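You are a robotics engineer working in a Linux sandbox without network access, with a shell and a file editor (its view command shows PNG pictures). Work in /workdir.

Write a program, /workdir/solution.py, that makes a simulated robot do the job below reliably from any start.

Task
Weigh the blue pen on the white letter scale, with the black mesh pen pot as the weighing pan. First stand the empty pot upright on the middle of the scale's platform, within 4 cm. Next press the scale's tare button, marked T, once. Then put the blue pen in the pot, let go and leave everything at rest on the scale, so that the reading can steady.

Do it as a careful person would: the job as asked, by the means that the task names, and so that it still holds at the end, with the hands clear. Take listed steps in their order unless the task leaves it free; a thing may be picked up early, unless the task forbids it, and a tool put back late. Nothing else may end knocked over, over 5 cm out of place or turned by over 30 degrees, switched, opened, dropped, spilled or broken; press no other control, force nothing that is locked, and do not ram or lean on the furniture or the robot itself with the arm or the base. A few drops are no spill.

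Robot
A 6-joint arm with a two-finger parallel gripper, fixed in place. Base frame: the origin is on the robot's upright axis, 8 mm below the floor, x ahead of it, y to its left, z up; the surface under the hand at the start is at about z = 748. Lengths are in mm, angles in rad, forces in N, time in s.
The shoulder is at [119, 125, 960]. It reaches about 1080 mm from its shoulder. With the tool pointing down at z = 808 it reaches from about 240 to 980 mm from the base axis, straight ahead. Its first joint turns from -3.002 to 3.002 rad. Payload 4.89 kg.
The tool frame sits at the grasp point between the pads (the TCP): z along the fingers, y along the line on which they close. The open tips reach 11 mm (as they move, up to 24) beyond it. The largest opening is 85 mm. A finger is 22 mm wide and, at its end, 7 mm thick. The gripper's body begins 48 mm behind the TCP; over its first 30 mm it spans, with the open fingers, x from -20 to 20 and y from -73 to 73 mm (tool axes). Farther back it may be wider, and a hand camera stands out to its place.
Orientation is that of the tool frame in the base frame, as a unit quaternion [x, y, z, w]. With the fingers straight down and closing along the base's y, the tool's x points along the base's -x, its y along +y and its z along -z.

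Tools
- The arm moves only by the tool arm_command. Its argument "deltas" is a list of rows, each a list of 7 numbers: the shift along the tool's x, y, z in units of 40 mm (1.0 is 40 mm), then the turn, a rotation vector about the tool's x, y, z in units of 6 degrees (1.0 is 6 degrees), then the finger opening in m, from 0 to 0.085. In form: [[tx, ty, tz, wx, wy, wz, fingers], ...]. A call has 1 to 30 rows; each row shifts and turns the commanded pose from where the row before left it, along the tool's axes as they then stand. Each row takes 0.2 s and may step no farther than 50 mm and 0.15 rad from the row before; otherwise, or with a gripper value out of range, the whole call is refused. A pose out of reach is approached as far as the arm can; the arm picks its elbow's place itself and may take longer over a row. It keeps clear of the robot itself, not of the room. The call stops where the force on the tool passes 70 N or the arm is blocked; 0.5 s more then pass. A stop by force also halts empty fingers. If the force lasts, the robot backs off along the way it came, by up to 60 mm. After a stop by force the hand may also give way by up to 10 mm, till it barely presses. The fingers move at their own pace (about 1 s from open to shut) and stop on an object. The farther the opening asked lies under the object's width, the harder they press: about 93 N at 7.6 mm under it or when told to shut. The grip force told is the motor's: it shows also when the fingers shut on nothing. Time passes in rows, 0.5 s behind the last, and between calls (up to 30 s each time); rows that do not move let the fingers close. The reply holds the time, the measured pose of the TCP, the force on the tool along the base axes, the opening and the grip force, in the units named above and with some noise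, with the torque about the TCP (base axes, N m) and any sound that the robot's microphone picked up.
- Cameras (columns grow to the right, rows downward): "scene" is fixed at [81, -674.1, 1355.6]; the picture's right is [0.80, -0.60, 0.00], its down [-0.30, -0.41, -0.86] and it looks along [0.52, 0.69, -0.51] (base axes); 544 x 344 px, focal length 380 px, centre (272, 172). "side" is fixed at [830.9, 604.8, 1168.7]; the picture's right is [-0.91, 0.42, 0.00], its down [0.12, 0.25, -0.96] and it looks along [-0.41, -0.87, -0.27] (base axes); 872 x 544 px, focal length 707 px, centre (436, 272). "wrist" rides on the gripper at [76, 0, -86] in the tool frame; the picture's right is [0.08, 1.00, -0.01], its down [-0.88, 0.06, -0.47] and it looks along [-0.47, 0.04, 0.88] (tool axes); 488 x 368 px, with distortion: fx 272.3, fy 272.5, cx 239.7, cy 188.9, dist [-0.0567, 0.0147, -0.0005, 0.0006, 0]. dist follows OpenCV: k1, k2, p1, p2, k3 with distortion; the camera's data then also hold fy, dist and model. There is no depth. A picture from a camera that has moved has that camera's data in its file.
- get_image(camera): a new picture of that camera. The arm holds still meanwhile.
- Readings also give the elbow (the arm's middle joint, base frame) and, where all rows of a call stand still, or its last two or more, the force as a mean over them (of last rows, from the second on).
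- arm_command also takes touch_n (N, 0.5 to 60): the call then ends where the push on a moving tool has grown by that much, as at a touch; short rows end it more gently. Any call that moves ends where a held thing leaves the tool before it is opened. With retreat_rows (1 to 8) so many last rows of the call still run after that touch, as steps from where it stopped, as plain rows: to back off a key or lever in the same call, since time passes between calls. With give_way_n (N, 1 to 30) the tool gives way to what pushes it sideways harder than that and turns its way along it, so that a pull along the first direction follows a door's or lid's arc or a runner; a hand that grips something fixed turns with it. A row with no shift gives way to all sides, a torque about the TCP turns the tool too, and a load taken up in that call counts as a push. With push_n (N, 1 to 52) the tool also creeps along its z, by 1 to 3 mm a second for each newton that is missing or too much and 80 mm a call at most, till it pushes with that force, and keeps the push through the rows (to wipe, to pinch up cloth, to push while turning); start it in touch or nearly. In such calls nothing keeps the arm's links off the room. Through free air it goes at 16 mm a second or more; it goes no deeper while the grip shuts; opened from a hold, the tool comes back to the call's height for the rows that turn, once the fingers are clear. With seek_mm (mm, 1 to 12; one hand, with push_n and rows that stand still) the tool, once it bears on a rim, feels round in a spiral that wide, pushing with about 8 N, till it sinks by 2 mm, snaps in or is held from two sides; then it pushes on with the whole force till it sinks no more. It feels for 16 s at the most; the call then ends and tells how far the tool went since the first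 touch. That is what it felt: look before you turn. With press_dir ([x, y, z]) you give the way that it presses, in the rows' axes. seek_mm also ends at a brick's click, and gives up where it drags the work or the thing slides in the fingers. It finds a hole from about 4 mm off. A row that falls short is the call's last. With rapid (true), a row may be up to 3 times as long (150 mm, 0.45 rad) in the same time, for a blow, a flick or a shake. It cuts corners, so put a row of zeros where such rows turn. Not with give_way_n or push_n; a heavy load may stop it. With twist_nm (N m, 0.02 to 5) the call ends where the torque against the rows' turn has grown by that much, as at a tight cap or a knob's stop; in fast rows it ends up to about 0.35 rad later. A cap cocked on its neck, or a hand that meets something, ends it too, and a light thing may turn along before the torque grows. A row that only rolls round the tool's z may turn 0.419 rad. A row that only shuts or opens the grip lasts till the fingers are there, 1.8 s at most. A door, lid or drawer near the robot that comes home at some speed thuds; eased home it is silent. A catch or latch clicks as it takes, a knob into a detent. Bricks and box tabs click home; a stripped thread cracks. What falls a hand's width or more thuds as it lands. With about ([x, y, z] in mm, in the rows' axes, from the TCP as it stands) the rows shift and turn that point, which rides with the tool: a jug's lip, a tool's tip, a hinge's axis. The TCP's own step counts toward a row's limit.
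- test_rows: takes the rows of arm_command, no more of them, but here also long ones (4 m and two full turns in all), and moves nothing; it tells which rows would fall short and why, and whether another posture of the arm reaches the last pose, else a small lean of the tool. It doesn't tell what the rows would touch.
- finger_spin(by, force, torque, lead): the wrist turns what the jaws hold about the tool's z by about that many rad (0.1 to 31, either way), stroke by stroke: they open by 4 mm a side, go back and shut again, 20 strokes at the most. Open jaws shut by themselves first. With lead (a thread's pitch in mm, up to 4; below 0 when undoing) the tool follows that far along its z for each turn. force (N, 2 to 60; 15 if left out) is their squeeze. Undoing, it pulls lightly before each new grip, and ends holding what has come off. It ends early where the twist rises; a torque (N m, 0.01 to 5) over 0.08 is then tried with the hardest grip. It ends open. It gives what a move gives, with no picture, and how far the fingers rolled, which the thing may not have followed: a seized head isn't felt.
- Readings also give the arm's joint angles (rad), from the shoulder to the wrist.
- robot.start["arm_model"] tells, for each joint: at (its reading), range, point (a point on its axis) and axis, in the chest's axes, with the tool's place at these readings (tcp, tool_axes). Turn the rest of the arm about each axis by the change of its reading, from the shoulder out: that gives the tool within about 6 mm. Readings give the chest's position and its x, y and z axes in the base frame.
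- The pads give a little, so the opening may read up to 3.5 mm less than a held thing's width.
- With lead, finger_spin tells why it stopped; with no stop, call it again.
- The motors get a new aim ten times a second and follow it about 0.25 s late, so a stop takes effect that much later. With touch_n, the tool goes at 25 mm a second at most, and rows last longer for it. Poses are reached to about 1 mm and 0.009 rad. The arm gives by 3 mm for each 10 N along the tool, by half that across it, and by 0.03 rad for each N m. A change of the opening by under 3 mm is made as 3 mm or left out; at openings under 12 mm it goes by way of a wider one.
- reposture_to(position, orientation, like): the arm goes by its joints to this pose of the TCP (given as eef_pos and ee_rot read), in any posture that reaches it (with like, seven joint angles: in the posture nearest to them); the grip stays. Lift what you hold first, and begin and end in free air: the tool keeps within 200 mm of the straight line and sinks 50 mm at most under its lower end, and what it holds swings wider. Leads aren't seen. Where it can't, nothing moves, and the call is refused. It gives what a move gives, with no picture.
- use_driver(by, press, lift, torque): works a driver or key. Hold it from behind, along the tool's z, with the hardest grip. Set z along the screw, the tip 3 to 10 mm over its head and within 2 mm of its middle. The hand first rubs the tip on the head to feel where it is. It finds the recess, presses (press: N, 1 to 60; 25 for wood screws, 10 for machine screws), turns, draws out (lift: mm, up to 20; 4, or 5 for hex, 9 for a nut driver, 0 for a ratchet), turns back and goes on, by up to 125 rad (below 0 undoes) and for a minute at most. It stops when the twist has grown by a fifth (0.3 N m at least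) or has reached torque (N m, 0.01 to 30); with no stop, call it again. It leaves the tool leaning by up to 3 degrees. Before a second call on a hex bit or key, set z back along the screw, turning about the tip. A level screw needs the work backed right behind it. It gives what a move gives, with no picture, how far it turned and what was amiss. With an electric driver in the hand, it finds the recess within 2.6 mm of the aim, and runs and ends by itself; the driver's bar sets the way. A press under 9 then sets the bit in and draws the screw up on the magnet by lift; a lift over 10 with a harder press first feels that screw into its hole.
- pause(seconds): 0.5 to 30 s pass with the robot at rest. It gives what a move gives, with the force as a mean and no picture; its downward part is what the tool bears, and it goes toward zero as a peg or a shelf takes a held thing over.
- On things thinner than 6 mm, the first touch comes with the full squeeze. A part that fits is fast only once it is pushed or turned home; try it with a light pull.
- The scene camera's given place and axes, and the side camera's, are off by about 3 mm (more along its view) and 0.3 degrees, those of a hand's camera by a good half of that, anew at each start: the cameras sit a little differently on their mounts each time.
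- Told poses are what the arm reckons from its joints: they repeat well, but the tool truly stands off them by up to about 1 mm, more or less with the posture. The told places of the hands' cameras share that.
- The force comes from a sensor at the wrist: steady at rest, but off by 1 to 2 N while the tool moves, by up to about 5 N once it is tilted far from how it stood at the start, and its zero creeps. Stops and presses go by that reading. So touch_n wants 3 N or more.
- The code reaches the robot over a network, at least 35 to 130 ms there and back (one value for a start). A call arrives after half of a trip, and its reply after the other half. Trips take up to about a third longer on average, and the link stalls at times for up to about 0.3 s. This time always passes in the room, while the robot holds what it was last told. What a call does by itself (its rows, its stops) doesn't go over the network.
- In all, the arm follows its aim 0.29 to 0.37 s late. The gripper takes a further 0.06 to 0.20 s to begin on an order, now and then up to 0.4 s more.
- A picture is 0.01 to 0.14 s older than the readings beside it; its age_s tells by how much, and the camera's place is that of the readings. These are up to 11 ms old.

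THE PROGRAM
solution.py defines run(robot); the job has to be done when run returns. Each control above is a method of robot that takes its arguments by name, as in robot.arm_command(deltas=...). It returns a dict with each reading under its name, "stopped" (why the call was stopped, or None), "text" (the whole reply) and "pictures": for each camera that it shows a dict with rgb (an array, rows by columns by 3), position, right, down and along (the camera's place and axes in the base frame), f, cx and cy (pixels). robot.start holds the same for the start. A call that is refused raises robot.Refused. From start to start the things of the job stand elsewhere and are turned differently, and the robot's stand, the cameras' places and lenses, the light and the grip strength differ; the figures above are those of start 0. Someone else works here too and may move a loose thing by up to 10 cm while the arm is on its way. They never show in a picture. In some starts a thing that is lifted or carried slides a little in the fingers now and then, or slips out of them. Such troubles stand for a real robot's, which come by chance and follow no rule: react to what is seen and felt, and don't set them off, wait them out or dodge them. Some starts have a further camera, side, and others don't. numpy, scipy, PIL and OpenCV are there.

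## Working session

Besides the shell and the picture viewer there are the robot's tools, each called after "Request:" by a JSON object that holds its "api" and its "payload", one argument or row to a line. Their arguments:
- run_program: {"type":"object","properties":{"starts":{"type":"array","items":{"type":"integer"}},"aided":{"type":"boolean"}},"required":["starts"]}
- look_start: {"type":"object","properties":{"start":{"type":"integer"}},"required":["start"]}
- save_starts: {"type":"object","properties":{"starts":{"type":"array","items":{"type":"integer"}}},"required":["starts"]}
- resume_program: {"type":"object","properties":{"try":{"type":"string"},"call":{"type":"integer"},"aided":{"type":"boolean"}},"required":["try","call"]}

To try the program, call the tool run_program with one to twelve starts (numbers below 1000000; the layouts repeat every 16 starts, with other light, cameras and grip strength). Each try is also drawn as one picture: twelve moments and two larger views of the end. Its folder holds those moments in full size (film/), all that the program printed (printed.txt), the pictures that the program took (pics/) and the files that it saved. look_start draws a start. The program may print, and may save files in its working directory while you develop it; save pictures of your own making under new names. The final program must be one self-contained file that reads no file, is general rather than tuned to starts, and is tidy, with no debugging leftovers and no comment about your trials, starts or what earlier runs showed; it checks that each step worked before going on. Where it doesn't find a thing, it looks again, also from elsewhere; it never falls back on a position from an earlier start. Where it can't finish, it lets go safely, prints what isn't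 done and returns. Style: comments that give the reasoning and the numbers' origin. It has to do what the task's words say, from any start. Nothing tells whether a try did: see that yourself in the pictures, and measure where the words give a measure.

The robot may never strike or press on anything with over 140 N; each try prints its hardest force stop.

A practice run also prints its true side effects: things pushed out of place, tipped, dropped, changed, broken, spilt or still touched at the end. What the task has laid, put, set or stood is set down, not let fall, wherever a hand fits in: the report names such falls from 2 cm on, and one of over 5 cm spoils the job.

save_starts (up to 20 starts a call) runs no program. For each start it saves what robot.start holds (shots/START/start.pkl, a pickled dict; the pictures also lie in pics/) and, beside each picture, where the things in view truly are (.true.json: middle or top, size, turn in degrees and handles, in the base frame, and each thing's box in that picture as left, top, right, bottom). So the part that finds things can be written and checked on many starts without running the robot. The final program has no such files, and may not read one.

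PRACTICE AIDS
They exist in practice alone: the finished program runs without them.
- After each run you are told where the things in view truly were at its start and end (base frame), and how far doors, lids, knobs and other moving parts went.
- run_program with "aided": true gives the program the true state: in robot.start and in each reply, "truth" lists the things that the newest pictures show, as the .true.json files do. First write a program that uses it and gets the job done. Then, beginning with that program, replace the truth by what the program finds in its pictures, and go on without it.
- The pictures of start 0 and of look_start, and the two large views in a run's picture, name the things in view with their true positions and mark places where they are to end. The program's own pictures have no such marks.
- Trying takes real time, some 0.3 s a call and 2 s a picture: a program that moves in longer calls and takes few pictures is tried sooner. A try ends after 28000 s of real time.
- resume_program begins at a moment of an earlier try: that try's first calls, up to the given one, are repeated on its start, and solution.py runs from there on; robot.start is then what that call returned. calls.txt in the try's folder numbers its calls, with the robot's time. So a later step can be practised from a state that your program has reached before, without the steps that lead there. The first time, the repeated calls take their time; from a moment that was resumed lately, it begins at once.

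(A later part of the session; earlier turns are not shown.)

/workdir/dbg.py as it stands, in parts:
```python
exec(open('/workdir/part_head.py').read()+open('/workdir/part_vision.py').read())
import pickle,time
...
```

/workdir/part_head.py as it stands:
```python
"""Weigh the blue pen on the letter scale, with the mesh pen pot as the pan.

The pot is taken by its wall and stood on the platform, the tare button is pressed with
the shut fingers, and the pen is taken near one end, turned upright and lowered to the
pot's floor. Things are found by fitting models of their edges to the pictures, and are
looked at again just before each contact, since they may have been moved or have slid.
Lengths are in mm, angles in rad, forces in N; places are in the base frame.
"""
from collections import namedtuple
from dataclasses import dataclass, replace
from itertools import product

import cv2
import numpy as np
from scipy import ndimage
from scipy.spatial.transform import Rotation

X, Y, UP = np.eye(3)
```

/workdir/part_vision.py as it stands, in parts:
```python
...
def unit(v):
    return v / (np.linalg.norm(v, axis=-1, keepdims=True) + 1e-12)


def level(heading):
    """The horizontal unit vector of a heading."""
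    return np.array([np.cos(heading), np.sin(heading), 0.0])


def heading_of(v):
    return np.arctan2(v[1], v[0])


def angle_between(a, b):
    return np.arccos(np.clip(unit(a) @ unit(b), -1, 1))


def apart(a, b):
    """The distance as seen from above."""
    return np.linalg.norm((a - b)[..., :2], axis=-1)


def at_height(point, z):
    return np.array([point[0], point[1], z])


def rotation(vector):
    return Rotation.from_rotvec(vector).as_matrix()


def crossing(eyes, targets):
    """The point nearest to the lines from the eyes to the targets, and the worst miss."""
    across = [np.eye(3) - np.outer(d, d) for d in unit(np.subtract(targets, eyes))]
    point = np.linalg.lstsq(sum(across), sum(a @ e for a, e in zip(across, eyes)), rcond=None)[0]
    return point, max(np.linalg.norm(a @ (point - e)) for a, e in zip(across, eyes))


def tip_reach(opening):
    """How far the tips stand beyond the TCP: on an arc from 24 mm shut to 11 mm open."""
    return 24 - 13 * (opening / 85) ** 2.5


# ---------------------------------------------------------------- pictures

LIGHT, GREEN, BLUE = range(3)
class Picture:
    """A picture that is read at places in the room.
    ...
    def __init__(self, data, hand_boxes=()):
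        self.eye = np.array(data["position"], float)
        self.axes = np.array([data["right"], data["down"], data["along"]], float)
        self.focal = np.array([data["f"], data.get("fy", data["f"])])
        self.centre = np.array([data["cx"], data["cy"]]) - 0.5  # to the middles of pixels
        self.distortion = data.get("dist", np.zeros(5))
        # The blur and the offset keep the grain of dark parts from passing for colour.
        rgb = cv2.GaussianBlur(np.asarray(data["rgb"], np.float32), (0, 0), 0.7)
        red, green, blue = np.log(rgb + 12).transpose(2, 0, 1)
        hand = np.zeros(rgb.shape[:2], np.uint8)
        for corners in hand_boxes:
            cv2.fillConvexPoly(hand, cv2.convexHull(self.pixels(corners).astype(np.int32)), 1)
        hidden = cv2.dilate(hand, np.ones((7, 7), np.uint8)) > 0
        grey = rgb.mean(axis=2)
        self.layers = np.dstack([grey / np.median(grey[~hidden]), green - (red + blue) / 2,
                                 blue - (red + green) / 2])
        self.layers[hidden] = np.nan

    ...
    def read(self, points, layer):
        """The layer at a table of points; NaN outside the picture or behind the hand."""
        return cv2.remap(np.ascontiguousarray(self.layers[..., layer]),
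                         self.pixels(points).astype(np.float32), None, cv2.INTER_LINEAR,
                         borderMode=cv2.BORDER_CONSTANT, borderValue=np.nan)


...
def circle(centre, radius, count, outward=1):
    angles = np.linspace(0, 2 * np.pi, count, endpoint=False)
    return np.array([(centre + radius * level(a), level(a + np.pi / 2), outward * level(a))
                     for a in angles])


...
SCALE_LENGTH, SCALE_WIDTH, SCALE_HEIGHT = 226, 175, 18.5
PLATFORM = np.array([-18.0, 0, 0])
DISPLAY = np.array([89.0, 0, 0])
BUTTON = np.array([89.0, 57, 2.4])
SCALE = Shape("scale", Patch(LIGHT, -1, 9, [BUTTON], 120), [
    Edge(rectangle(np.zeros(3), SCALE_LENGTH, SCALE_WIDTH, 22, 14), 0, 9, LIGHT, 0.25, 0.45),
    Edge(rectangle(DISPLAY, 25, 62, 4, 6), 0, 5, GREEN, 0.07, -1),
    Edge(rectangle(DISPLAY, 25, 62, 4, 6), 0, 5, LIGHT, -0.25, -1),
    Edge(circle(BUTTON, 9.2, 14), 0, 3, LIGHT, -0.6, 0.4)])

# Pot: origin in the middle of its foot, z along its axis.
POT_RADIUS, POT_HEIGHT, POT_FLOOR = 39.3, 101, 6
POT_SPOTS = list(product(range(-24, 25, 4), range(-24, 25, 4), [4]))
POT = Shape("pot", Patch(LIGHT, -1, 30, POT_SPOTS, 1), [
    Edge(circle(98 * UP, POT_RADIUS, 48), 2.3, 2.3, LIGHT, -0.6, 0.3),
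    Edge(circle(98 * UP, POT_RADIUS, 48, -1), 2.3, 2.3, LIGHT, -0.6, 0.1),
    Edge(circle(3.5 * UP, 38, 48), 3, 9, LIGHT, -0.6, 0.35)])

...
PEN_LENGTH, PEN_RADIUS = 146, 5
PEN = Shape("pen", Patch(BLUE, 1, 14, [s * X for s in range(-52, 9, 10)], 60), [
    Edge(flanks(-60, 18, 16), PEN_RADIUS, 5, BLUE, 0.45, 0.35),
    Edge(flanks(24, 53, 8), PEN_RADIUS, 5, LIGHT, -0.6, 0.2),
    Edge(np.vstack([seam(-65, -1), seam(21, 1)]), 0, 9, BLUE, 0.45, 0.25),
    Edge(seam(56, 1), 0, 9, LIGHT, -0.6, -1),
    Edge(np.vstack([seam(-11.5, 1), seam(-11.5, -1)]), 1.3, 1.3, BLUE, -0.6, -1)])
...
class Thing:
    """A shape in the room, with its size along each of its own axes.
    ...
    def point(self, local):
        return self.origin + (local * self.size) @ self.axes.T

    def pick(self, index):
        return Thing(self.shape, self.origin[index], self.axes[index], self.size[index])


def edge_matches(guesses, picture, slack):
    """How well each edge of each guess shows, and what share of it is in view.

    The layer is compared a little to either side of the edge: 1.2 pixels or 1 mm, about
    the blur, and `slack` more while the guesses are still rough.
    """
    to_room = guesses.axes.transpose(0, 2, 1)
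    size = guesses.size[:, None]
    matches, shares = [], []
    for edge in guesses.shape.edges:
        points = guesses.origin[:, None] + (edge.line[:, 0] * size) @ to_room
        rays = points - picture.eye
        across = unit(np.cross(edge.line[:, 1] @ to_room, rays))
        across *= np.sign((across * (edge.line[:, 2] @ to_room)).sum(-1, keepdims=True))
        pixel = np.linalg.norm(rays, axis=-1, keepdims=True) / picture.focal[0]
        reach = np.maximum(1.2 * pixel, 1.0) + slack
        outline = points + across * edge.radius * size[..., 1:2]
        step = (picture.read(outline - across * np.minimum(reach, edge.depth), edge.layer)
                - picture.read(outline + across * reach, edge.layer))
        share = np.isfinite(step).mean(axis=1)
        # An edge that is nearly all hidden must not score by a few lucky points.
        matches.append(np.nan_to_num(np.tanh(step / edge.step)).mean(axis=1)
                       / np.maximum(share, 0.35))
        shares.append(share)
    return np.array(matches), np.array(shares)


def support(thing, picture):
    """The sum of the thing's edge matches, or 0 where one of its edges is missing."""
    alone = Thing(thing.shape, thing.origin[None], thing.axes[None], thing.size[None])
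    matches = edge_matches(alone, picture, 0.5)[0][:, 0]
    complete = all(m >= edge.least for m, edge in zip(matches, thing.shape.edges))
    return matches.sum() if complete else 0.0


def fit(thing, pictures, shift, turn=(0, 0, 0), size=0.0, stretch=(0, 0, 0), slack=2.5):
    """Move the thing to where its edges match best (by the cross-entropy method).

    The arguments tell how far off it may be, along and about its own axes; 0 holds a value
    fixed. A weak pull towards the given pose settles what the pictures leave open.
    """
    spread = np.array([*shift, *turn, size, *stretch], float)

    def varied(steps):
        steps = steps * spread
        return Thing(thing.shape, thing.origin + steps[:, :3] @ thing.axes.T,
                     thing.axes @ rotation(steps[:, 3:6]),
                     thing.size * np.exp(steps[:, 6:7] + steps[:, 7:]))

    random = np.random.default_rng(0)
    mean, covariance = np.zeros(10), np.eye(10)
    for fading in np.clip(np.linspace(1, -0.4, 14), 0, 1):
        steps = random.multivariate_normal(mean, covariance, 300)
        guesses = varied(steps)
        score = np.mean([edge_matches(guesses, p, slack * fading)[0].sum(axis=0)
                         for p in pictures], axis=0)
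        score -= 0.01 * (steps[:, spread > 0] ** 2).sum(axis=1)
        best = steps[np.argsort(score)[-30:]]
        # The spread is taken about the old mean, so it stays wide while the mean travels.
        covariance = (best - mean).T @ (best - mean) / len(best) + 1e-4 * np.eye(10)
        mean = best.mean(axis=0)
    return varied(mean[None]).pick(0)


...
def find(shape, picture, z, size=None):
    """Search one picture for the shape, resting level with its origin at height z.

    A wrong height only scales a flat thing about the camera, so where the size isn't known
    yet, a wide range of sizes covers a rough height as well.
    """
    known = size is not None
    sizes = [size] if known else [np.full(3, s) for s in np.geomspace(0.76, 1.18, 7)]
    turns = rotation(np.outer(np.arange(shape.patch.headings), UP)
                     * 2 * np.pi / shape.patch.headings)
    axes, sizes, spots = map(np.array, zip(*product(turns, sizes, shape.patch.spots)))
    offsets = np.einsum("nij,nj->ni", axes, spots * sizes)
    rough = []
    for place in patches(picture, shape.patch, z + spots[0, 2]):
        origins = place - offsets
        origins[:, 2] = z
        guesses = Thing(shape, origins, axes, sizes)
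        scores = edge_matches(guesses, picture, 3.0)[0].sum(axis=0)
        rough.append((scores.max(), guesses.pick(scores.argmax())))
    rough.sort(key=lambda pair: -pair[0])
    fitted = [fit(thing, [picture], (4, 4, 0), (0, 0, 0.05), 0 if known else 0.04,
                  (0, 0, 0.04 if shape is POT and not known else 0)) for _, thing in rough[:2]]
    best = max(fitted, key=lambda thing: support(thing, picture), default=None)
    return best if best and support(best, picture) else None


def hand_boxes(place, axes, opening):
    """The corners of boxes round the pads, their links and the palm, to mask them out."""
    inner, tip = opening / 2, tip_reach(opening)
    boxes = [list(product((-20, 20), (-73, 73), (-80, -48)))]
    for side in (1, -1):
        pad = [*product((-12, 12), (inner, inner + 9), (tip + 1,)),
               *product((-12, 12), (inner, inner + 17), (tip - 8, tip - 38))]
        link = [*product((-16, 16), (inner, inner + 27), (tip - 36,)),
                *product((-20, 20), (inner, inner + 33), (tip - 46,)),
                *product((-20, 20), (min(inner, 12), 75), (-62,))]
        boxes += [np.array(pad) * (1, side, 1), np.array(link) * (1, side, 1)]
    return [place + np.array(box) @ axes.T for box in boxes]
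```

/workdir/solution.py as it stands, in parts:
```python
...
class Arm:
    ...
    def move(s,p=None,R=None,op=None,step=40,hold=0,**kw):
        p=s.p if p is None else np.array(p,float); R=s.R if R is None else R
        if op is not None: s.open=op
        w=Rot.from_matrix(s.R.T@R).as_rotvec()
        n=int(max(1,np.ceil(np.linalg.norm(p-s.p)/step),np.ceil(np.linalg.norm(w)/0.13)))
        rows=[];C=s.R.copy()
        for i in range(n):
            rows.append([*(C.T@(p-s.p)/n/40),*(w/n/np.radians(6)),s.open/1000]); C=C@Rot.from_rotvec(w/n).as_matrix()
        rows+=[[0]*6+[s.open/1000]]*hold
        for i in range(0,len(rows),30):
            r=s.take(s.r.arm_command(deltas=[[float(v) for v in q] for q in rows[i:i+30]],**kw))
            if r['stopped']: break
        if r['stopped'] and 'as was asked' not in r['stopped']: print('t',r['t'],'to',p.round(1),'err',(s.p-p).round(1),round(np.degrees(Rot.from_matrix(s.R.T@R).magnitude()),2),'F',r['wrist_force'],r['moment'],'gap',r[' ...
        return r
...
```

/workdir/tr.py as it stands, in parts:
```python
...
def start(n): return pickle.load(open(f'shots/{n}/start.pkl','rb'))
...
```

```bash
cd /workdir; python3 - <<'E'
s=open('part_vision.py').read()
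s=s.replace("39.3, 101, 6","40.5, 101, 6").replace("circle(98 * UP","circle(99 * UP").replace("circle(3.5 * UP, 38, 48), 3, 9","circle(5.5 * UP, 39.5, 48), 3.5, 9")
s=s.replace('''    """How well each edge of each guess shows, and what share of it is in view.
''','''    """How well each edge (rows) of each guess (columns) shows in the picture.
''').replace("    matches, shares = [], []\n","    matches = []\n").replace("        shares.append(share)\n","").replace("return np.array(matches), np.array(shares)","return np.array(matches)")
s=s.replace("0.5)[0][:, 0]","0.5)[:, 0]").replace("fading)[0].sum","fading).sum").replace("3.0)[0].sum","3.0).sum")
s=s.replace("stretch=(0, 0, 0), slack=2.5):","stretch=(0, 0, 0), pivot=0 * X,\n        slack=2.5):")
s=s.replace('''    The arguments tell how far off it may be, along and about its own axes; 0 holds a value
    fixed. A weak pull towards the given pose settles what the pictures leave open.
''','''    The arguments tell how far off it may be, along its own axes and about them at the pivot;
    0 holds a value fixed. A weak pull towards the given pose settles what the pictures
    leave open.
''')
s=s.replace('''        return Thing(thing.shape, thing.origin + steps[:, :3] @ thing.axes.T,
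                     thing.axes @ rotation(steps[:, 3:6]),
                     thing.size * np.exp(steps[:, 6:7] + steps[:, 7:]))
''','''        axes = thing.axes @ rotation(steps[:, 3:6])
        origin = thing.point(pivot) + steps[:, :3] @ thing.axes.T - axes @ (pivot * thing.size)
        return Thing(thing.shape, origin, axes, thing.size * np.exp(steps[:, 6:7] + steps[:, 7:]))
''')
s=s.replace('''
# Pot: origin''','''BUTTON_ALONE = SCALE._replace(edges=SCALE.edges[-1:])

# Pot: origin''')
s=s.replace('''def hand_boxes(''','''def find_again(thing, picture):
    """The resting thing as it is now, near its last place or else anywhere in the picture."""
    near = fit(thing, [picture], (3, 3, 0), (0, 0, 0 if thing.shape is POT else 0.03))
    if support(near, picture):
        return near
    return find(thing.shape, picture, thing.origin[2], thing.size)


def find_pen_in_pot(size, pot, pictures):
    """Whether a pen stands in the pot, with either end on the floor, leaning any way."""
    origins, frames = [], []
    for heading, lean, aside, end in product(np.radians(range(0, 360, 8)), (0.3, 0.47, 0.63),
                                             range(-24, 25, 6), (1, -1)):
        rising = np.cos(lean) * UP + np.sin(lean) * level(heading)
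        rest = pot.point(POT_HEIGHT * UP) + pot.size[0] * (
            np.sqrt((POT_RADIUS - PEN_RADIUS) ** 2 - aside ** 2) * level(heading)
            + aside * level(heading + np.pi / 2))
        inside = (POT_HEIGHT - POT_FLOOR) * pot.size[2] / np.cos(lean)
        origins.append(rest + rising * (PEN_LENGTH / 2 * size[0] - inside))
        frames.append(frame_along(end * rising))
    guesses = Thing(PEN, np.array(origins), np.array(frames), np.tile(size, (len(frames), 1)))
    scores = sum(edge_matches(guesses, p, 3.0)[[0, 2]].sum(axis=0) for p in pictures)
    pen = fit(guesses.pick(scores.argmax()), pictures, (4, 3, 3), (0, 0.05, 0.05))
    # Only the blue barrel counts, and less than on the desk: the mesh hides part of it.
    return all(matches_of(pen, p)[0] > 0.2 for p in pictures)


def reading_width(scale, picture):
    """How wide the text on the display is at size 1, or None where it can't be made out.

    The text is centred. "0 g" is 31 mm wide, and each further digit adds 10 mm.
    """
    x, y = np.mgrid[-9:9.1:0.5, -28.5:28.6:0.5]
    light = picture.read(scale.point(DISPLAY + np.dstack([x, y, 0 * x])), LIGHT)
    ink = 1 - light.min(axis=0) / np.percentile(light, 80)
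    if not ink.max() > 0.2:  # hidden (NaN), blank or washed out
        return None
    return np.ptp(y[0][ink > 0.55 * ink.max()])


def hand_boxes(''')
a=s.index("def support("); b=s.index("def fit(")
s=s[:a]+'''def matches_of(thing, picture):
    return edge_matches(thing.pick(np.newaxis), picture, 0.5)[:, 0]


def support(thing, picture):
    """The sum of the thing's edge matches, or 0 where one of its edges is missing."""
    matches = matches_of(thing, picture)
    complete = all(m >= edge.least for m, edge in zip(matches, thing.shape.edges))
    return matches.sum() if complete else 0.0


'''+s[b:]
s=s.replace('''def crossing(''','''def frame_along(direction):
    """Axes (columns) with x along the direction and y level."""
    x, y = unit(direction), unit(np.cross(UP, direction))
    return np.column_stack([x, y, np.cross(x, y)])


def turn_onto(a, b):
    """The smallest rotation that takes direction a to direction b."""
    return rotation(unit(np.cross(a, b)) * angle_between(a, b))


def crossing(''')
open('part_vision.py','w').write(s)
E
cat > part_job.py <<'E'
# ---------------------------------------------------------------- the arm

class Setback(Exception):
    """An attempt went wrong, but the step may be tried again."""


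class Unfinished(Exception):
    """The job can't be taken any further."""


def attitude(heading, lean=0.0):
    """Tool axes with the camera's side towards the heading and the fingers pointing down,
    or by `lean` towards the heading."""
    x = np.cos(lean) * level(heading) + np.sin(lean) * UP
    z = np.sin(lean) * level(heading) - np.cos(lean) * UP
    return np.column_stack([x, np.cross(z, x), z])


def homeward(place):
    """The heading from a place to the robot; with it the wrist is near its range's middle."""
    return heading_of(-place)


class Arm:
    """Straight moves in the base frame, the grip and the cameras."""

    def __init__(self, robot):
        self.robot = robot
        self.opening = 85.0
        self.note(robot.start)
        pictures = robot.start["pictures"]
        self.fixed_cameras = [name for name in pictures if name != "wrist"]
        wrist = pictures["wrist"]
        self.eye = self.axes.T @ (wrist["position"] - self.place)
        # The fingers fill the picture's lower part, so things are centred 7 degrees higher.
        self.gaze = self.axes.T @ unit(wrist["along"] - 0.12 * np.asarray(wrist["down"]))

    def note(self, reply):
        self.place = np.array(reply["eef_pos"], float)
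        self.axes = Rotation.from_quat(reply["ee_rot"]).as_matrix()
        self.gap = reply["finger_gap"]
        self.roll = reply["joint angles"][-1]
        return reply["stopped"]

    def send(self, rows, **options):
        """Run the rows, 30 a call; gives the reason if they were stopped."""
        deltas = [[*map(float, row), self.opening / 1000] for row in rows]
        for first in range(0, len(deltas), 30):
            stopped = self.note(self.robot.arm_command(deltas=deltas[first:first + 30], **options))
            if stopped:
                return stopped
        return None

    def move(self, place, axes=None, step=45.0):
        """Go to a pose through free air, easing in and out so as not to jerk a held thing."""
        shift = self.axes.T @ (place - self.place)
        turn = np.zeros(3) if axes is None else Rotation.from_matrix(self.axes.T @ axes).as_rotvec()
        # The middle row of a cosine ramp is pi/2 times the mean; a row may turn 0.15 rad.
        count = 1 + int(np.pi / 2 * max(np.linalg.norm(shift) / step, np.linalg.norm(turn) / 0.145))
        done = (1 - np.cos(np.linspace(0, np.pi, count + 1))) / 2
        stopped = self.send([*(rotation(-turn * before) @ shift * part / 40),
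                             *(turn * part / np.radians(6))]
                            for before, part in zip(done, np.diff(done)))
        if stopped:
            raise Setback(f"a move was {stopped}")
        if np.linalg.norm(place - self.place) > 15:
            raise Setback("the arm fell short of its aim")

    def feel(self, place, step, force):
        """Go towards a place till the push has grown by `force`; tells whether it stopped.

        Stops come 0.3 s late, so rows of about 1 mm are used where a touch is expected.
        """
        shift = self.axes.T @ (place - self.place)
        count = 1 + int(np.linalg.norm(shift) / step)
        return bool(self.send([[*(shift / count / 40), 0, 0, 0]] * count, touch_n=force))

    def grip(self, opening):
        if opening != self.opening:
            self.opening = opening
            self.send([np.zeros(6)])

    def wait(self, seconds):
        self.note(self.robot.pause(seconds=seconds))

    def look(self, camera="wrist"):
        # A picture is older than the camera's told place, so the hand comes to rest first.
        boxes = ()
        if camera == "wrist":
            self.wait(0.5)
            boxes = hand_boxes(self.place, self.axes, max(self.gap, 0))
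        return Picture(self.robot.get_image(camera=camera)["pictures"][camera], boxes)


# ---------------------------------------------------------------- the job

ROUGH_TOP = 730      # desk-top things are about this high; it only scales the first search
CRUISE = 215         # TCP over the desk: the tips clear scale, pot and an upright pen (175)
ATTEMPTS = 6
POT_OPENING = 40     # 17 mm of room on each side of the pot's wall
POT_CLEARANCE = 18   # the carried pot's foot over the scale; low, so it stays upright if it slips
PEN_OPENING = 28     # 7 mm of room on each side of barrel and clip, and slim beside neighbours
PEN_SPOT = 44        # from the pen's middle: still on barrel or grip, and over the rim in the pot
# The pen is taken with the hand leaning one way and put down with it leaning 50 degrees the
# other way, which leaves it 15 degrees off upright. With more lean at the desk, only the
# pads' corners would reach the pen.
PEN_LEAN, PEN_SLANT = np.radians(25), np.radians(15)
PEN_PINCH = np.array([-6.0, 0, 21.5])  # tool frame: the pen's axis, pad corners 1 mm over the desk
# Balls (tool x, y, z, radius) round the fingers, their links, the body, its box and the camera.
HAND_BALLS = np.array([(0, 0, 5, 28), (0, 35, -45, 38), (0, -35, -45, 38), (0, 0, -110, 45),
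                       (-45, 0, -95, 32), (84, 0, -95, 32)])


class Job:
    def __init__(self, robot):
        self.arm = Arm(robot)
        self.search_height = self.arm.place[2]
        self.desk = ROUGH_TOP + 40  # on the high side till it is measured
        self.scale = self.pot = self.pen = None
        self.held = None            # the thing in the hand, in the tool frame
        self.held_at = None         # where the pads hold it, in its own frame
        self.failed_ends = []

    # ---- getting about and looking

    def rise(self):
        if self.arm.place[2] < self.desk + CRUISE - 5:
            self.arm.move(at_height(self.arm.place, self.desk + CRUISE))

    def travel(self, place, axes):
        """Go to a pose over the top of the things on the desk."""
        self.rise()
        self.arm.move(at_height(place, max(place[2], self.desk + CRUISE)), axes)
        if place[2] < self.desk + CRUISE - 1:
            self.arm.move(place, axes)

    def view(self, point, offset=(0, 0, 0)):
        """A hand picture of the point from cruising height; the offset is in tool axes."""
        axes = attitude(homeward(point))
        eye, gaze = axes @ self.arm.eye, axes @ self.arm.gaze
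        drop = point[2] - (self.desk + CRUISE + eye[2])
        self.rise()
        self.arm.grip(85)
        self.travel(point - gaze * drop / gaze[2] - eye + axes @ offset, axes)
        return self.arm.look()

    def look_around(self):
        """Fresh pictures: from every camera, then from along an arc over the desk."""
        for camera in ["wrist", *self.arm.fixed_cameras]:
            yield self.arm.look(camera)
        for bearing in (-0.3, 0.15, 0.6, -0.75):
            place = at_height(520 * level(bearing), self.search_height)
            self.travel(place, attitude(homeward(place)))
            self.arm.grip(85)
            for camera in ["wrist", *self.arm.fixed_cameras]:
                yield self.arm.look(camera)

    def triangulate(self, sighting):
        """The true place and size of a flat thing, from three sides.

        Gives None where the views disagree: it was a false find, or was moved meanwhile.
        """
        pictures, finds = [], [sighting]
        for offset in ((35, 0, -25), (0, 70, 0), (0, -70, 0)):
            pictures.append(self.view(finds[-1].origin, offset))
            finds.append(find(sighting.shape, pictures[-1], sighting.origin[2]))
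            if not finds[-1]:
                return None
        eyes = [picture.eye for picture in pictures]
        (back, miss_back), (front, miss_front) = (
            crossing(eyes, [thing.point(x * X) for thing in finds[1:]]) for x in (-50, 50))
        size = np.linalg.norm(front - back) / 100
        if max(miss_back, miss_front) > 4 or not 0.75 < size < 1.2:
            return None
        if sighting.shape is SCALE:
            thing = Thing(SCALE, (back + front) / 2, finds[-1].axes, np.full(3, size))
            thing = fit(thing, pictures, (2, 2, 2), (0, 0, 0.01), 0.01, (0.02, 0.02, 0))
        else:
            thing = Thing(PEN, (back + front) / 2, frame_along(front - back), np.full(3, size))
            thing = fit(thing, pictures, (2, 2, 3), (0, 0.03, 0.02), 0.02)
        return thing if all(support(thing, picture) for picture in pictures) else None

    def locate(self, shape, z):
        for picture in self.look_around():
            sighting = find(shape, picture, z)
            thing = sighting and self.triangulate(sighting)
            if thing:
                return thing
        raise Setback(f"the {shape.name} is nowhere to be seen")

    def locate_scale(self):
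        self.scale = self.locate(SCALE, ROUGH_TOP)
        self.desk = self.scale.point(-SCALE_HEIGHT * UP)[2]

    def update_scale(self, picture):
        """Follow the scale if it was moved; where the hand can't see it, ask the other cameras."""
        seen = find_again(self.scale, picture)
        if seen:
            self.scale = seen
            return
        for camera in self.arm.fixed_cameras:
            seen = find(SCALE, self.arm.look(camera), self.scale.origin[2], self.scale.size)
            if seen:
                # These cameras err by up to 12 mm, so only a larger change is believed.
                if apart(seen.origin, self.scale.origin) > 15:
                    self.scale = seen
                return

    def standing_pot(self, picture):
        """The pot in this picture, on the desk or on the scale."""
        size = self.pot.size if self.pot else None
        pot = find(POT, picture, self.scale.origin[2], size)
        if pot:
            x, y, _ = np.abs((pot.origin - self.scale.origin) @ self.scale.axes / self.scale.size)
            if x < SCALE_LENGTH / 2 and y < SCALE_WIDTH / 2:
                return pot
        return find(POT, picture, self.desk, size)

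    def locate_pot(self):
        for picture in self.look_around():
            sighting = self.standing_pot(picture)
            if not sighting:
                continue
            pictures = [self.view(sighting.point(50 * UP), (15, y, 0)) for y in (45, -45)]
            pot = self.standing_pot(pictures[-1])
            if pot:
                pot = fit(pot, pictures, (2, 2, 2), size=0.02, stretch=(0, 0, 0.03))
                if all(support(pot, picture) for picture in pictures):
                    self.pot = pot
                    return
        raise Setback("no upright pot is to be seen")

    def close_in(self, thing, grasp, opening, hover):
        """Hover over the thing's grasp till a picture from there shows that it has stayed put."""
        place, axes = grasp(thing)
        self.travel(place + hover * UP, axes)
        self.arm.grip(opening)
        seen = find_again(thing, self.arm.look())
        if not seen or apart(grasp(seen)[0], place) > 12:
            raise Setback(f"the {thing.shape.name} is no longer where it was")
        place, axes = grasp(seen)
        self.arm.move(place + hover * UP, axes)
        return seen

    # ---- holding things

    def take(self, thing, spot, widths):
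        """Shut the fingers on the thing's spot, if a last look shows it between them."""
        arm = self.arm
        seen = find_again(thing, arm.look())
        if not seen or apart(seen.point(spot), thing.point(spot)) > 7:
            raise Setback(f"the {thing.shape.name} is not between the fingers")
        arm.grip(0)
        arm.wait(0.5)
        if not widths[0] < arm.gap < widths[1]:
            raise Setback(f"the fingers did not shut on the {thing.shape.name}")
        held = replace(seen, origin=arm.axes.T @ (seen.origin - arm.place),
                       axes=arm.axes.T @ seen.axes)
        self.held = replace(held, origin=held.origin - held.point(spot) * Y)  # the jaws centre it
        self.held_at = spot

    def in_hand(self):
        """The held thing in the base frame."""
        arm = self.arm
        if arm.gap < 1.5:
            raise Setback(f"the {self.held.shape.name} has slipped out of the fingers")
        return replace(self.held, origin=arm.place + arm.axes @ self.held.origin,
                       axes=arm.axes @ self.held.axes)

    def check_hold(self, shift, turn):
        """See how the held thing sits now; a wider search catches a larger slide."""
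        arm = self.arm
        picture = arm.look()
        expected = self.in_hand()
        seen, far = (fit(expected, [picture], np.multiply(shift, wide), np.multiply(turn, wide),
                         pivot=self.held_at, slack=2.5 * wide) for wide in (1, 3))
        if support(far, picture) > support(seen, picture) + 0.1:
            seen = far
        if support(seen, picture):
            self.held = replace(seen, origin=arm.axes.T @ (seen.origin - arm.place),
                                axes=arm.axes.T @ seen.axes)
        return picture

    def tcp_for(self, spot, target, axes):
        """Where the TCP has to be for a spot of the held thing to lie on the target."""
        return target - axes @ self.held.point(spot)

    def let_go(self):
        """Set down what is still held, free the fingers and lift the hand clear."""
        arm = self.arm
        if self.held and arm.gap > 1.5:
            arm.feel(at_height(arm.place, self.desk + 25), 2.5, 4)
        self.held = None
        arm.grip(max(arm.opening, PEN_OPENING))
        self.rise()

    def persist(self, step):
        for _ in range(ATTEMPTS):
            try:
                return step()
            except Setback as setback:
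                reason = str(setback)
                print(f"Setback: {reason}.")
                self.let_go()
        raise Unfinished(reason)

    # ---- step 1: the pot

    def pot_offset(self):
        return apart(self.pot.origin, self.scale.point(PLATFORM))

    @staticmethod
    def pot_spot(pot):
        """The rim on the robot's side: there the hand keeps off whatever stands behind."""
        towards = unit(at_height(level(homeward(pot.origin)) @ pot.axes, 0))
        return (POT_RADIUS - 1) * towards + POT_HEIGHT * UP

    def pot_grasp(self, pot):
        """One finger inside, one outside, as the pot is as wide as the jaws open. With the
        TCP at the rim, 24 mm of the pads lie on the wall."""
        spot = self.pot_spot(pot)
        y, z = pot.axes @ unit(at_height(-spot, 0)), -pot.axes[:, 2]
        return pot.point(spot), np.column_stack([np.cross(y, z), y, z])

    def carry_pot(self):
        arm = self.arm
        pot = self.close_in(self.pot, self.pot_grasp, POT_OPENING, 50)
        if arm.feel(self.pot_grasp(pot)[0], 5, 5):
            raise Setback("the fingers met something over the pot")
        self.take(pot, self.pot_spot(pot), (2, 12))
        arm.move(arm.place + (self.scale.origin[2] + POT_CLEARANCE - pot.origin[2]) * UP, step=15)

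        # Level the pot and bring it over the platform, till a fresh look finds it there.
        for _ in range(5):
            self.update_scale(self.check_hold((2, 2, 3), (0.04, 0.04, 0)))
            pot, goal = self.in_hand(), self.scale.point(PLATFORM) + POT_CLEARANCE * UP
            tilted = angle_between(pot.axes[:, 2], UP) > np.radians(3)
            if not tilted and apart(pot.origin, goal) < 5:
                break
            axes = turn_onto(pot.axes[:, 2], UP) @ arm.axes if tilted else arm.axes
            if tilted or pot.origin[2] < goal[2] - 5:
                arm.move(self.tcp_for(0 * UP, at_height(pot.origin, goal[2]), axes), axes, 15)
            arm.move(self.tcp_for(0 * UP, goal, axes), axes, 35)

        below = self.in_hand().origin[2] - self.scale.origin[2]
        landed = arm.feel(arm.place - (below + 12) * UP, 1.5, 3)
        self.in_hand()
        if not landed:
            raise Setback("the pot did not meet the platform")
        self.held = None
        arm.grip(POT_OPENING)
        arm.move(arm.place + 45 * UP, step=15)

    def stand_pot(self):
        # Half of the 40 mm allowed: that leaves room for errors, and for the hand at the button.
        self.locate_pot()
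        if self.pot_offset() > 20:
            self.carry_pot()
            self.locate_pot()
        self.update_scale(self.view(self.scale.origin))
        if self.pot_offset() > 20:
            raise Setback("the pot is not on the middle of the platform")

    # ---- step 2: the tare button

    def read_display(self):
        """The width of the reading, from another side where the display can't be made out."""
        for offset in ((0, 0, 20), (30, 70, 20), (30, -70, 20), (90, 0, 20)):
            picture = self.view(self.scale.point(DISPLAY), offset)
            self.update_scale(picture)
            width = reading_width(self.scale, picture)
            if width:
                return width
        return None

    def button_press(self, scale):
        """The shut tips on the button, with the camera on the side away from the pot."""
        return scale.point(BUTTON) + tip_reach(0) * UP, attitude(heading_of(scale.axes[:, 0]))

    def reach_button(self):
        """Bring the shut tips to 8 mm over the button; gives the TCP's place at the touch."""
        arm = self.arm
        self.update_scale(self.view(self.scale.point(DISPLAY)))
        arm.grip(0)
        self.scale = self.close_in(self.scale, self.button_press, 0, 50)
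        picture = arm.look()
        button = fit(replace(self.scale, shape=BUTTON_ALONE), [picture], (2, 2, 0), slack=1.5)
        if not support(button, picture):
            raise Setback("the tare button is not under the fingers")
        place = self.button_press(button)[0]
        if arm.feel(place + 8 * UP, 5, 5):
            raise Setback("the hand met something over the tare button")
        return place

    def tare(self):
        """Press once; press again, harder, only if the reading shows that it did not take."""
        arm = self.arm
        before = self.persist(self.read_display)
        for force in (10, 25, 50):
            place = self.persist(self.reach_button)
            # The button travels 2 mm, the arm yields 0.3 mm a newton, and 7 mm are to spare.
            pressed = arm.feel(place - (9 + 0.3 * force) * UP, 1.2, force)
            arm.move(place + 40 * UP, step=20)
            for _ in range(3):  # the display takes a moment to steady
                arm.wait(2)
                after = self.persist(self.read_display)
                if after and (after < 36 or before and after < before - 5):
                    return
            if pressed and not after:
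                print("The display can't be read; the tare press is confirmed by touch only.")
                return
        raise Unfinished("the reading did not go to zero")

    # ---- step 3: the pen

    @staticmethod
    def pen_grasp(pen, end):
        """The grasp that leaves this end free: 1 for the tip, -1 for the clicker."""
        axes = attitude(heading_of(end * pen.axes[:, 0]), PEN_LEAN)
        return pen.point(-end * PEN_SPOT * X) - axes @ PEN_PINCH, axes

    def pen_grasp_cost(self, end, picture):
        """How awkward the grasp is, in rad of wrist roll; infinite where it can't be made."""
        arm, pen = self.arm, self.pen
        place, axes = self.pen_grasp(pen, end)
        roll = arm.roll + heading_of(arm.axes[:, 0]) - heading_of(axes[:, 0])
        roll = abs((roll + np.pi) % (2 * np.pi) - np.pi)
        balls, mouth = place + HAND_BALLS[:, :3] @ axes.T, self.pot.point(POT_HEIGHT * UP)
        room = np.hypot(np.maximum(apart(balls, mouth) - POT_RADIUS * self.pot.size[0], 0),
                        np.maximum(balls[:, 2] - mouth[2], 0)) - HAND_BALLS[:, 3]
        if roll > 2.7 or room.min() < 3:  # the joint ends at 2.97
            return np.inf
        # Where the fingers land the ground should be plain: no pencil, no edge of the scale.
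        x, y = np.meshgrid(np.arange(-12, 13, 2), np.r_[-25:-11:2, 13:27:2])
        ground = picture.read(pen.point(np.dstack([x - end * PEN_SPOT, y, 0 * x])), LIGHT)
        ground = ground[np.isfinite(ground)]
        cluttered = ground.size > 0 and ground.min() < 0.7 * ground.max()
        # Tall things stand along the back of a desk, so the wrist should not lean far out.
        outreach = max(apart(place - 240 * axes[:, 2], 0 * X) - 780, 0) / 30
        return roll + outreach + 5 * cluttered + 4 * self.failed_ends.count(end)

    def pick_pen(self):
        """Take the pen and turn it nearly upright; gives its free end."""
        arm = self.arm
        self.pen = self.locate(PEN, self.desk + PEN_RADIUS)
        picture = arm.look()
        cost, end = min((self.pen_grasp_cost(end, picture), end) for end in (1, -1))
        if np.isinf(cost):
            raise Setback("there is no room for the hand at the pen")
        pen = self.close_in(self.pen, lambda seen: self.pen_grasp(seen, end), PEN_OPENING, 35)
        place = self.pen_grasp(pen, end)[0]
        # The desk's height is felt, since every millimetre of pad beside the pen counts.
        touched = arm.feel(place + 12 * UP, 4, 4) or arm.feel(place - 7 * UP, 1, 3)
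        if arm.place[2] > place[2] + 5:
            self.failed_ends.append(end)
            raise Setback("the fingers met something beside the pen")
        if touched:
            arm.move(arm.place + 0.8 * UP)
        self.take(pen, -end * PEN_SPOT * X, (6, 16))
        arm.move(at_height(arm.place, self.desk + 150), step=30)
        self.in_hand()
        return end

    def stand_pen(self, end):
        """Lower the pen's free end to the pot's floor and let it lean on the far rim."""
        arm = self.arm
        foot = end * PEN_LENGTH / 2 * X
        over_rim = self.pot.point(POT_HEIGHT * UP) + 25 * UP
        axes = attitude(homeward(arm.place), PEN_LEAN + PEN_SLANT - np.pi / 2)
        arm.move(at_height(arm.place, self.tcp_for(foot, over_rim, axes)[2]), axes)

        # Aim at the pot's mouth, till a fresh look at both pen and pot finds the foot over it.
        for _ in range(5):
            picture = self.check_hold((3, 1, 1.5), (0, 0.12, 0.02))
            pot = find_again(self.pot, picture)
            self.pot = pot or self.pot
            pen, over_rim = self.in_hand(), self.pot.point(POT_HEIGHT * UP) + 25 * UP
            if apart(pen.point(foot), over_rim) < 7:
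                break
            home = homeward(over_rim)
            axes = attitude(home, PEN_LEAN + PEN_SLANT - np.pi / 2)
            slant = np.sin(PEN_SLANT) * level(home) - np.cos(PEN_SLANT) * UP
            # A pen that has swung down is made up for by 25 degrees at most: beyond that it
            # may be hanging loose, and would only follow the hand.
            direction = end * axes @ self.held.axes[:, 0]
            swing = min(angle_between(direction, slant), np.radians(25))
            axes = rotation(unit(np.cross(direction, slant)) * swing) @ axes
            arm.move(self.tcp_for(foot, over_rim, axes), axes, 40)

        # With the foot this far off the middle, the shaft passes the rim as far off it.
        direction = end * self.in_hand().axes[:, 0]
        floor = self.pot.point(POT_FLOOR * UP) + at_height(direction, 0) * POT_HEIGHT / 2
        place = self.tcp_for(foot, floor, arm.axes)
        if not arm.feel(place + 12 * UP, 5, 4):
            arm.feel(place - 6 * UP, 1, 3)
        if self.in_hand().point(foot)[2] > floor[2] + 25:
            raise Setback("the pen caught on the pot")
        self.held = None
        arm.grip(PEN_OPENING)
        arm.wait(0.5)
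        arm.move(arm.place - 45 * arm.axes[:, 2] + 20 * UP, step=15)

    def pen_in_pot(self):
        self.locate_pot()
        pictures = [self.view(self.pot.point(60 * UP), (0, y, 0)) for y in (-35, 35)]
        return find_pen_in_pot(self.pen.size, self.pot, pictures)

    def put_pen(self):
        if self.pen and self.pen_in_pot():
            return
        self.stand_pen(self.pick_pen())
        if not self.pen_in_pot():
            raise Setback("the pen is not to be seen in the pot")

    def stand_back(self):
        """Take the hand well away, and give the reading time to steady."""
        place = at_height(480 * level(heading_of(self.arm.place)), self.desk + CRUISE + 100)
        self.travel(place, attitude(homeward(place)))
        self.arm.wait(3)


def run(robot):
    job = Job(robot)
    steps = [("find the scale", lambda: job.persist(job.locate_scale)),
             ("stand the pot on the scale", lambda: job.persist(job.stand_pot)),
             ("tare the scale", job.tare),
             ("put the pen in the pot", lambda: job.persist(job.put_pen)),
             ("take the hand clear", job.stand_back)]
    for index, (_, step) in enumerate(steps):
        try:
            step()
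        except (Setback, Unfinished, robot.Refused) as reason:
            print(f"Not done: {', '.join(name for name, _ in steps[index:])} ({reason}).")
            try:
                job.let_go()
            except (Setback, robot.Refused) as hindrance:
                print(f"The hand could not be lifted clear ({hindrance}).")
            return
    print("Done: the pen rests in the pot on the tared scale.")
E
cat > part_debug.py <<'E'


# ======== debug wrapper (practice only)
import pickle as _pk, sys as _sys, builtins as _b
_run=run; _LOG=[]; _T={}; _S={'t':0}; _F=[]
def _w(*a):
    _b.print(f"[{_S['t']}]",*a,file=_F[0],flush=True)
def print(*a):
    _b.print(f"[{_S['t']}]",*[str(x)[:110] for x in a]); _w('PRINT',*a)
class _R:
    def __init__(s,r): s.r=r; s.start=r.start; s.Refused=r.Refused; s.n=0; s.take(r.start)
    def take(s,r):
        for t in (r.get('truth') or []): _T[t['name']]=t
        if 'eef_pos' in r: s.last=r; _S['t']=r['t']
        if r.get('sound'): _w('SOUND',r['sound'])
        return r
    def arm_command(s,**k):
        s.n+=1; r=s.take(s.r.arm_command(**k)); f=_sys._getframe(3)
        _w('#',s.n,f.f_code.co_name,len(k['deltas']),k.get('touch_n',''),r['eef_pos'],r['wrist_force'],r['finger_gap'],'j7',r['joint angles'][-1],(r['stopped'] or '')[:50]); return r
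    def pause(s,**k): s.n+=1; return s.take(s.r.pause(**k))
    def get_image(s,camera):
        s.n+=1; r=s.take(s.r.get_image(camera=camera)); f=_sys._getframe(2)
        if f.f_code.co_name=='view': f=f.f_back
        _LOG.append(dict(tag=f.f_code.co_name,cam=camera,pic=r['pictures'][camera],p=np.array(s.last['eef_pos']),R=Rotation.from_quat(s.last['ee_rot']).as_matrix(),gap=max(0,s.last['finger_gap']),T=dict(_T)))
        _w('pic',len(_LOG)-1,camera,f.f_code.co_name); return r
def _err(t):
    try:
        if t.shape is POT: return (t.point(50.5*UP)-_T['pen pot']['centre']).round(1),'tilt',round(np.degrees(angle_between(t.axes[:,2],UP)),1),_T['pen pot']['tilt'],(t.size*[82,82,101]-_T['pen pot']['size']).round(1)[1:]
        if t.shape is PEN: return (t.origin-_T['pen']['centre']).round(1),'pitch',round(np.degrees(np.arcsin(t.axes[2,0])),1),_T['pen']['tilt'],round(t.size[0]*146-_T['pen']['size'][0],1)
        return (t.point(PLATFORM)-_T['letter scale pan']['top']).round(1),(t.point(BUTTON)-_T['letter scale tare button']['handles'][0]).round(1)
    except KeyError: return t.origin.round(1),t.axes[:,2 if t.shape is POT else 0].round(2),t.size.round(3)
def _after(owner,name,fn):
    o=getattr(owner,name) if owner else globals()[name]
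    def g(*a,**k):
        r=o(*a,**k); fn(r,*a); return r
    setattr(owner,name,g) if owner else globals().__setitem__(name,g)
_after(Job,'triangulate',lambda r,s,x:_w('TRI',x.shape.name,*(_err(r) if r else [None])))
_after(Job,'locate_pot',lambda r,s,*a:_w('POT',*_err(s.pot)))
_after(Job,'close_in',lambda r,s,*a:_w('HOVER',r.shape.name,*_err(r)))
_after(Job,'check_hold',lambda r,s,*a:_w('HOLD',s.held.shape.name,*_err(s.in_hand()),matches_of(s.in_hand(),r).round(2),s.held.point(s.held_at).round(1)))
_after(Job,'pen_grasp_cost',lambda r,s,e,p:_w('COST',e,round(r,2)))
_after(None,'reading_width',lambda r,*a:_w('WIDTH',r))
_after(None,'find_pen_in_pot',lambda r,*a:_w('INPOT',r))
def run(robot):
    _F.append(open('trace.txt','w'))
    try: _run(_R(robot))
    finally: _pk.dump(_LOG,open('log.pkl','wb'))
E
cat > build.sh <<'E'
cd /workdir; cat part_head.py part_vision.py part_job.py > solution.py; [ "$1" = d ] && cat part_debug.py >> solution.py; python3 -c "import ast;ast.parse(open('solution.py').read())"; wc -l solution.py
E
sh build.sh d
```

```text
973 solution.py
```

Request:
{"api": "run_program", "payload": {
  "starts": [0,5],
  "aided": true
}}

```text
start 0: the program ran to its end; ended at 236 s after 168 calls; force stops 0; side effects: none; picture: runs/006_start0/film.png
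truly, at the start (base frame, mm): pen pot middle [625.0, 89.0, 799.0], turned -83.0 degrees; letter scale pan top [696.0, -148.0, 767.0], turned -95.0 degrees; letter scale tare button middle [585.0, -195.0, 768.0], slid to -0.0 (shut 0.0, open 2.0); pen middle [480.0, -307.0, 753.0], turned 27.0 degrees; letter scale middle [678.0, -146.0, 758.0], turned -95.0 degrees; black key middle [873.0, 187.0, 895.0], turned -1.0 degrees
truly, at the end (base frame, mm): pen pot middle [695.0, -150.0, 817.0], turned 149.0 degrees; letter scale pan top [696.0, -148.0, 767.0], turned -95.0 degrees; letter scale tare button middle [585.0, -195.0, 768.0], slid to -0.0 (shut 0.0, open 2.0); pen middle [701.0, -149.0, 832.0], turned -4.0 degrees; letter scale middle [678.0, -146.0, 758.0], turned -95.0 degrees
truly, parts that move: letter scale tare button slides from 0 (shut) to 2 (open) mm: -0 at the start, -0 to 0.8 on the way, -0 at the end; letterbox door turns from 0 (shut) to 112 (open) degrees: 0 at the start, 0 to 0 on the way, 0 at the end
[51.1] Setback: a move was stopped in row 9: the held thing left the tool; the commanded pose is now the measured one
[236.2] Done: the pen rests in the pot on the tared scale.

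start 5: the program ran to its end; ended at 262 s after 194 calls; force stops 0; side effects: none; picture: runs/006_start5/film.png
truly, at the start (base frame, mm): pen pot middle [608.0, -9.0, 795.0], turned 132.0 degrees; letter scale pan top [647.0, -257.0, 763.0], turned -81.0 degrees; letter scale tare button middle [550.0, -330.0, 764.0], slid to -0.0 (shut 0.0, open 2.0); pen middle [471.0, -584.0, 749.0], turned -98.0 degrees
truly, at the end (base frame, mm): pen pot middle [645.0, -253.0, 814.0], turned 132.0 degrees; letter scale pan top [647.0, -257.0, 763.0], turned -81.0 degrees; letter scale tare button middle [550.0, -330.0, 764.0], slid to -0.0 (shut 0.0, open 2.0); pen middle [592.0, -577.0, 751.0], turned 151.0 degrees; pink envelope middle [630.0, -579.0, 745.0], turned -4.0 degrees; ink pad middle [703.0, -455.0, 752.0], turned -108.0 degrees; pencil middle [362.0, -578.0, 748.0], turned -133.0 degrees; letter scale middle [629.0, -260.0, 754.0], turned -81.0 degrees; desk lamp middle [725.0, -764.0, 967.0], turned -94.0 degrees; top drawer middle [497.0, -623.0, 607.0], slid to 0.0 (shut 0.0, open 394.0); rubber stamp middle [923.0, -358.0, 785.0], turned -95.0 degrees
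truly, parts that move: letter scale tare button slides from 0 (shut) to 2 (open) mm: -0 at the start, -0 to 1.4 on the way, -0 at the end; letterbox door turns from 0 (shut) to 112 (open) degrees: 0 at the start, 0 to 0 on the way, 0 at the end; top drawer slides from 0 (shut) to 394 (open) mm: 0 at the start, 0 to 0 on the way, 0 at the end; middle drawer slides from 0 (shut) to 394 (open) mm: 0 at the start, 0 to 0 on the way, 0 at the end; desk lamp switch slides from 0 (shut) to 2 (open) mm: -0 at the start, -0 to -0 on the way, -0 at the end
[36.9] Setback: the pot is no longer where it was.
[180.3] Setback: a move was stopped in row 5: the held thing left the tool; the commanded pose is now the measured one
[241.2] Setback: a move was stopped in row 7: the held thing left the tool; the commanded pose is now the measured one
[251.7] Setback: the arm fell short of its aim.
[255.0] Setback: the arm fell short of its aim.
[258.5] Setback: the arm fell short of its aim.
[262.0] Setback: the arm fell short of its aim.
[262.0] Not done: put the pen in the pot, take the hand clear (the arm fell short of its aim).
```

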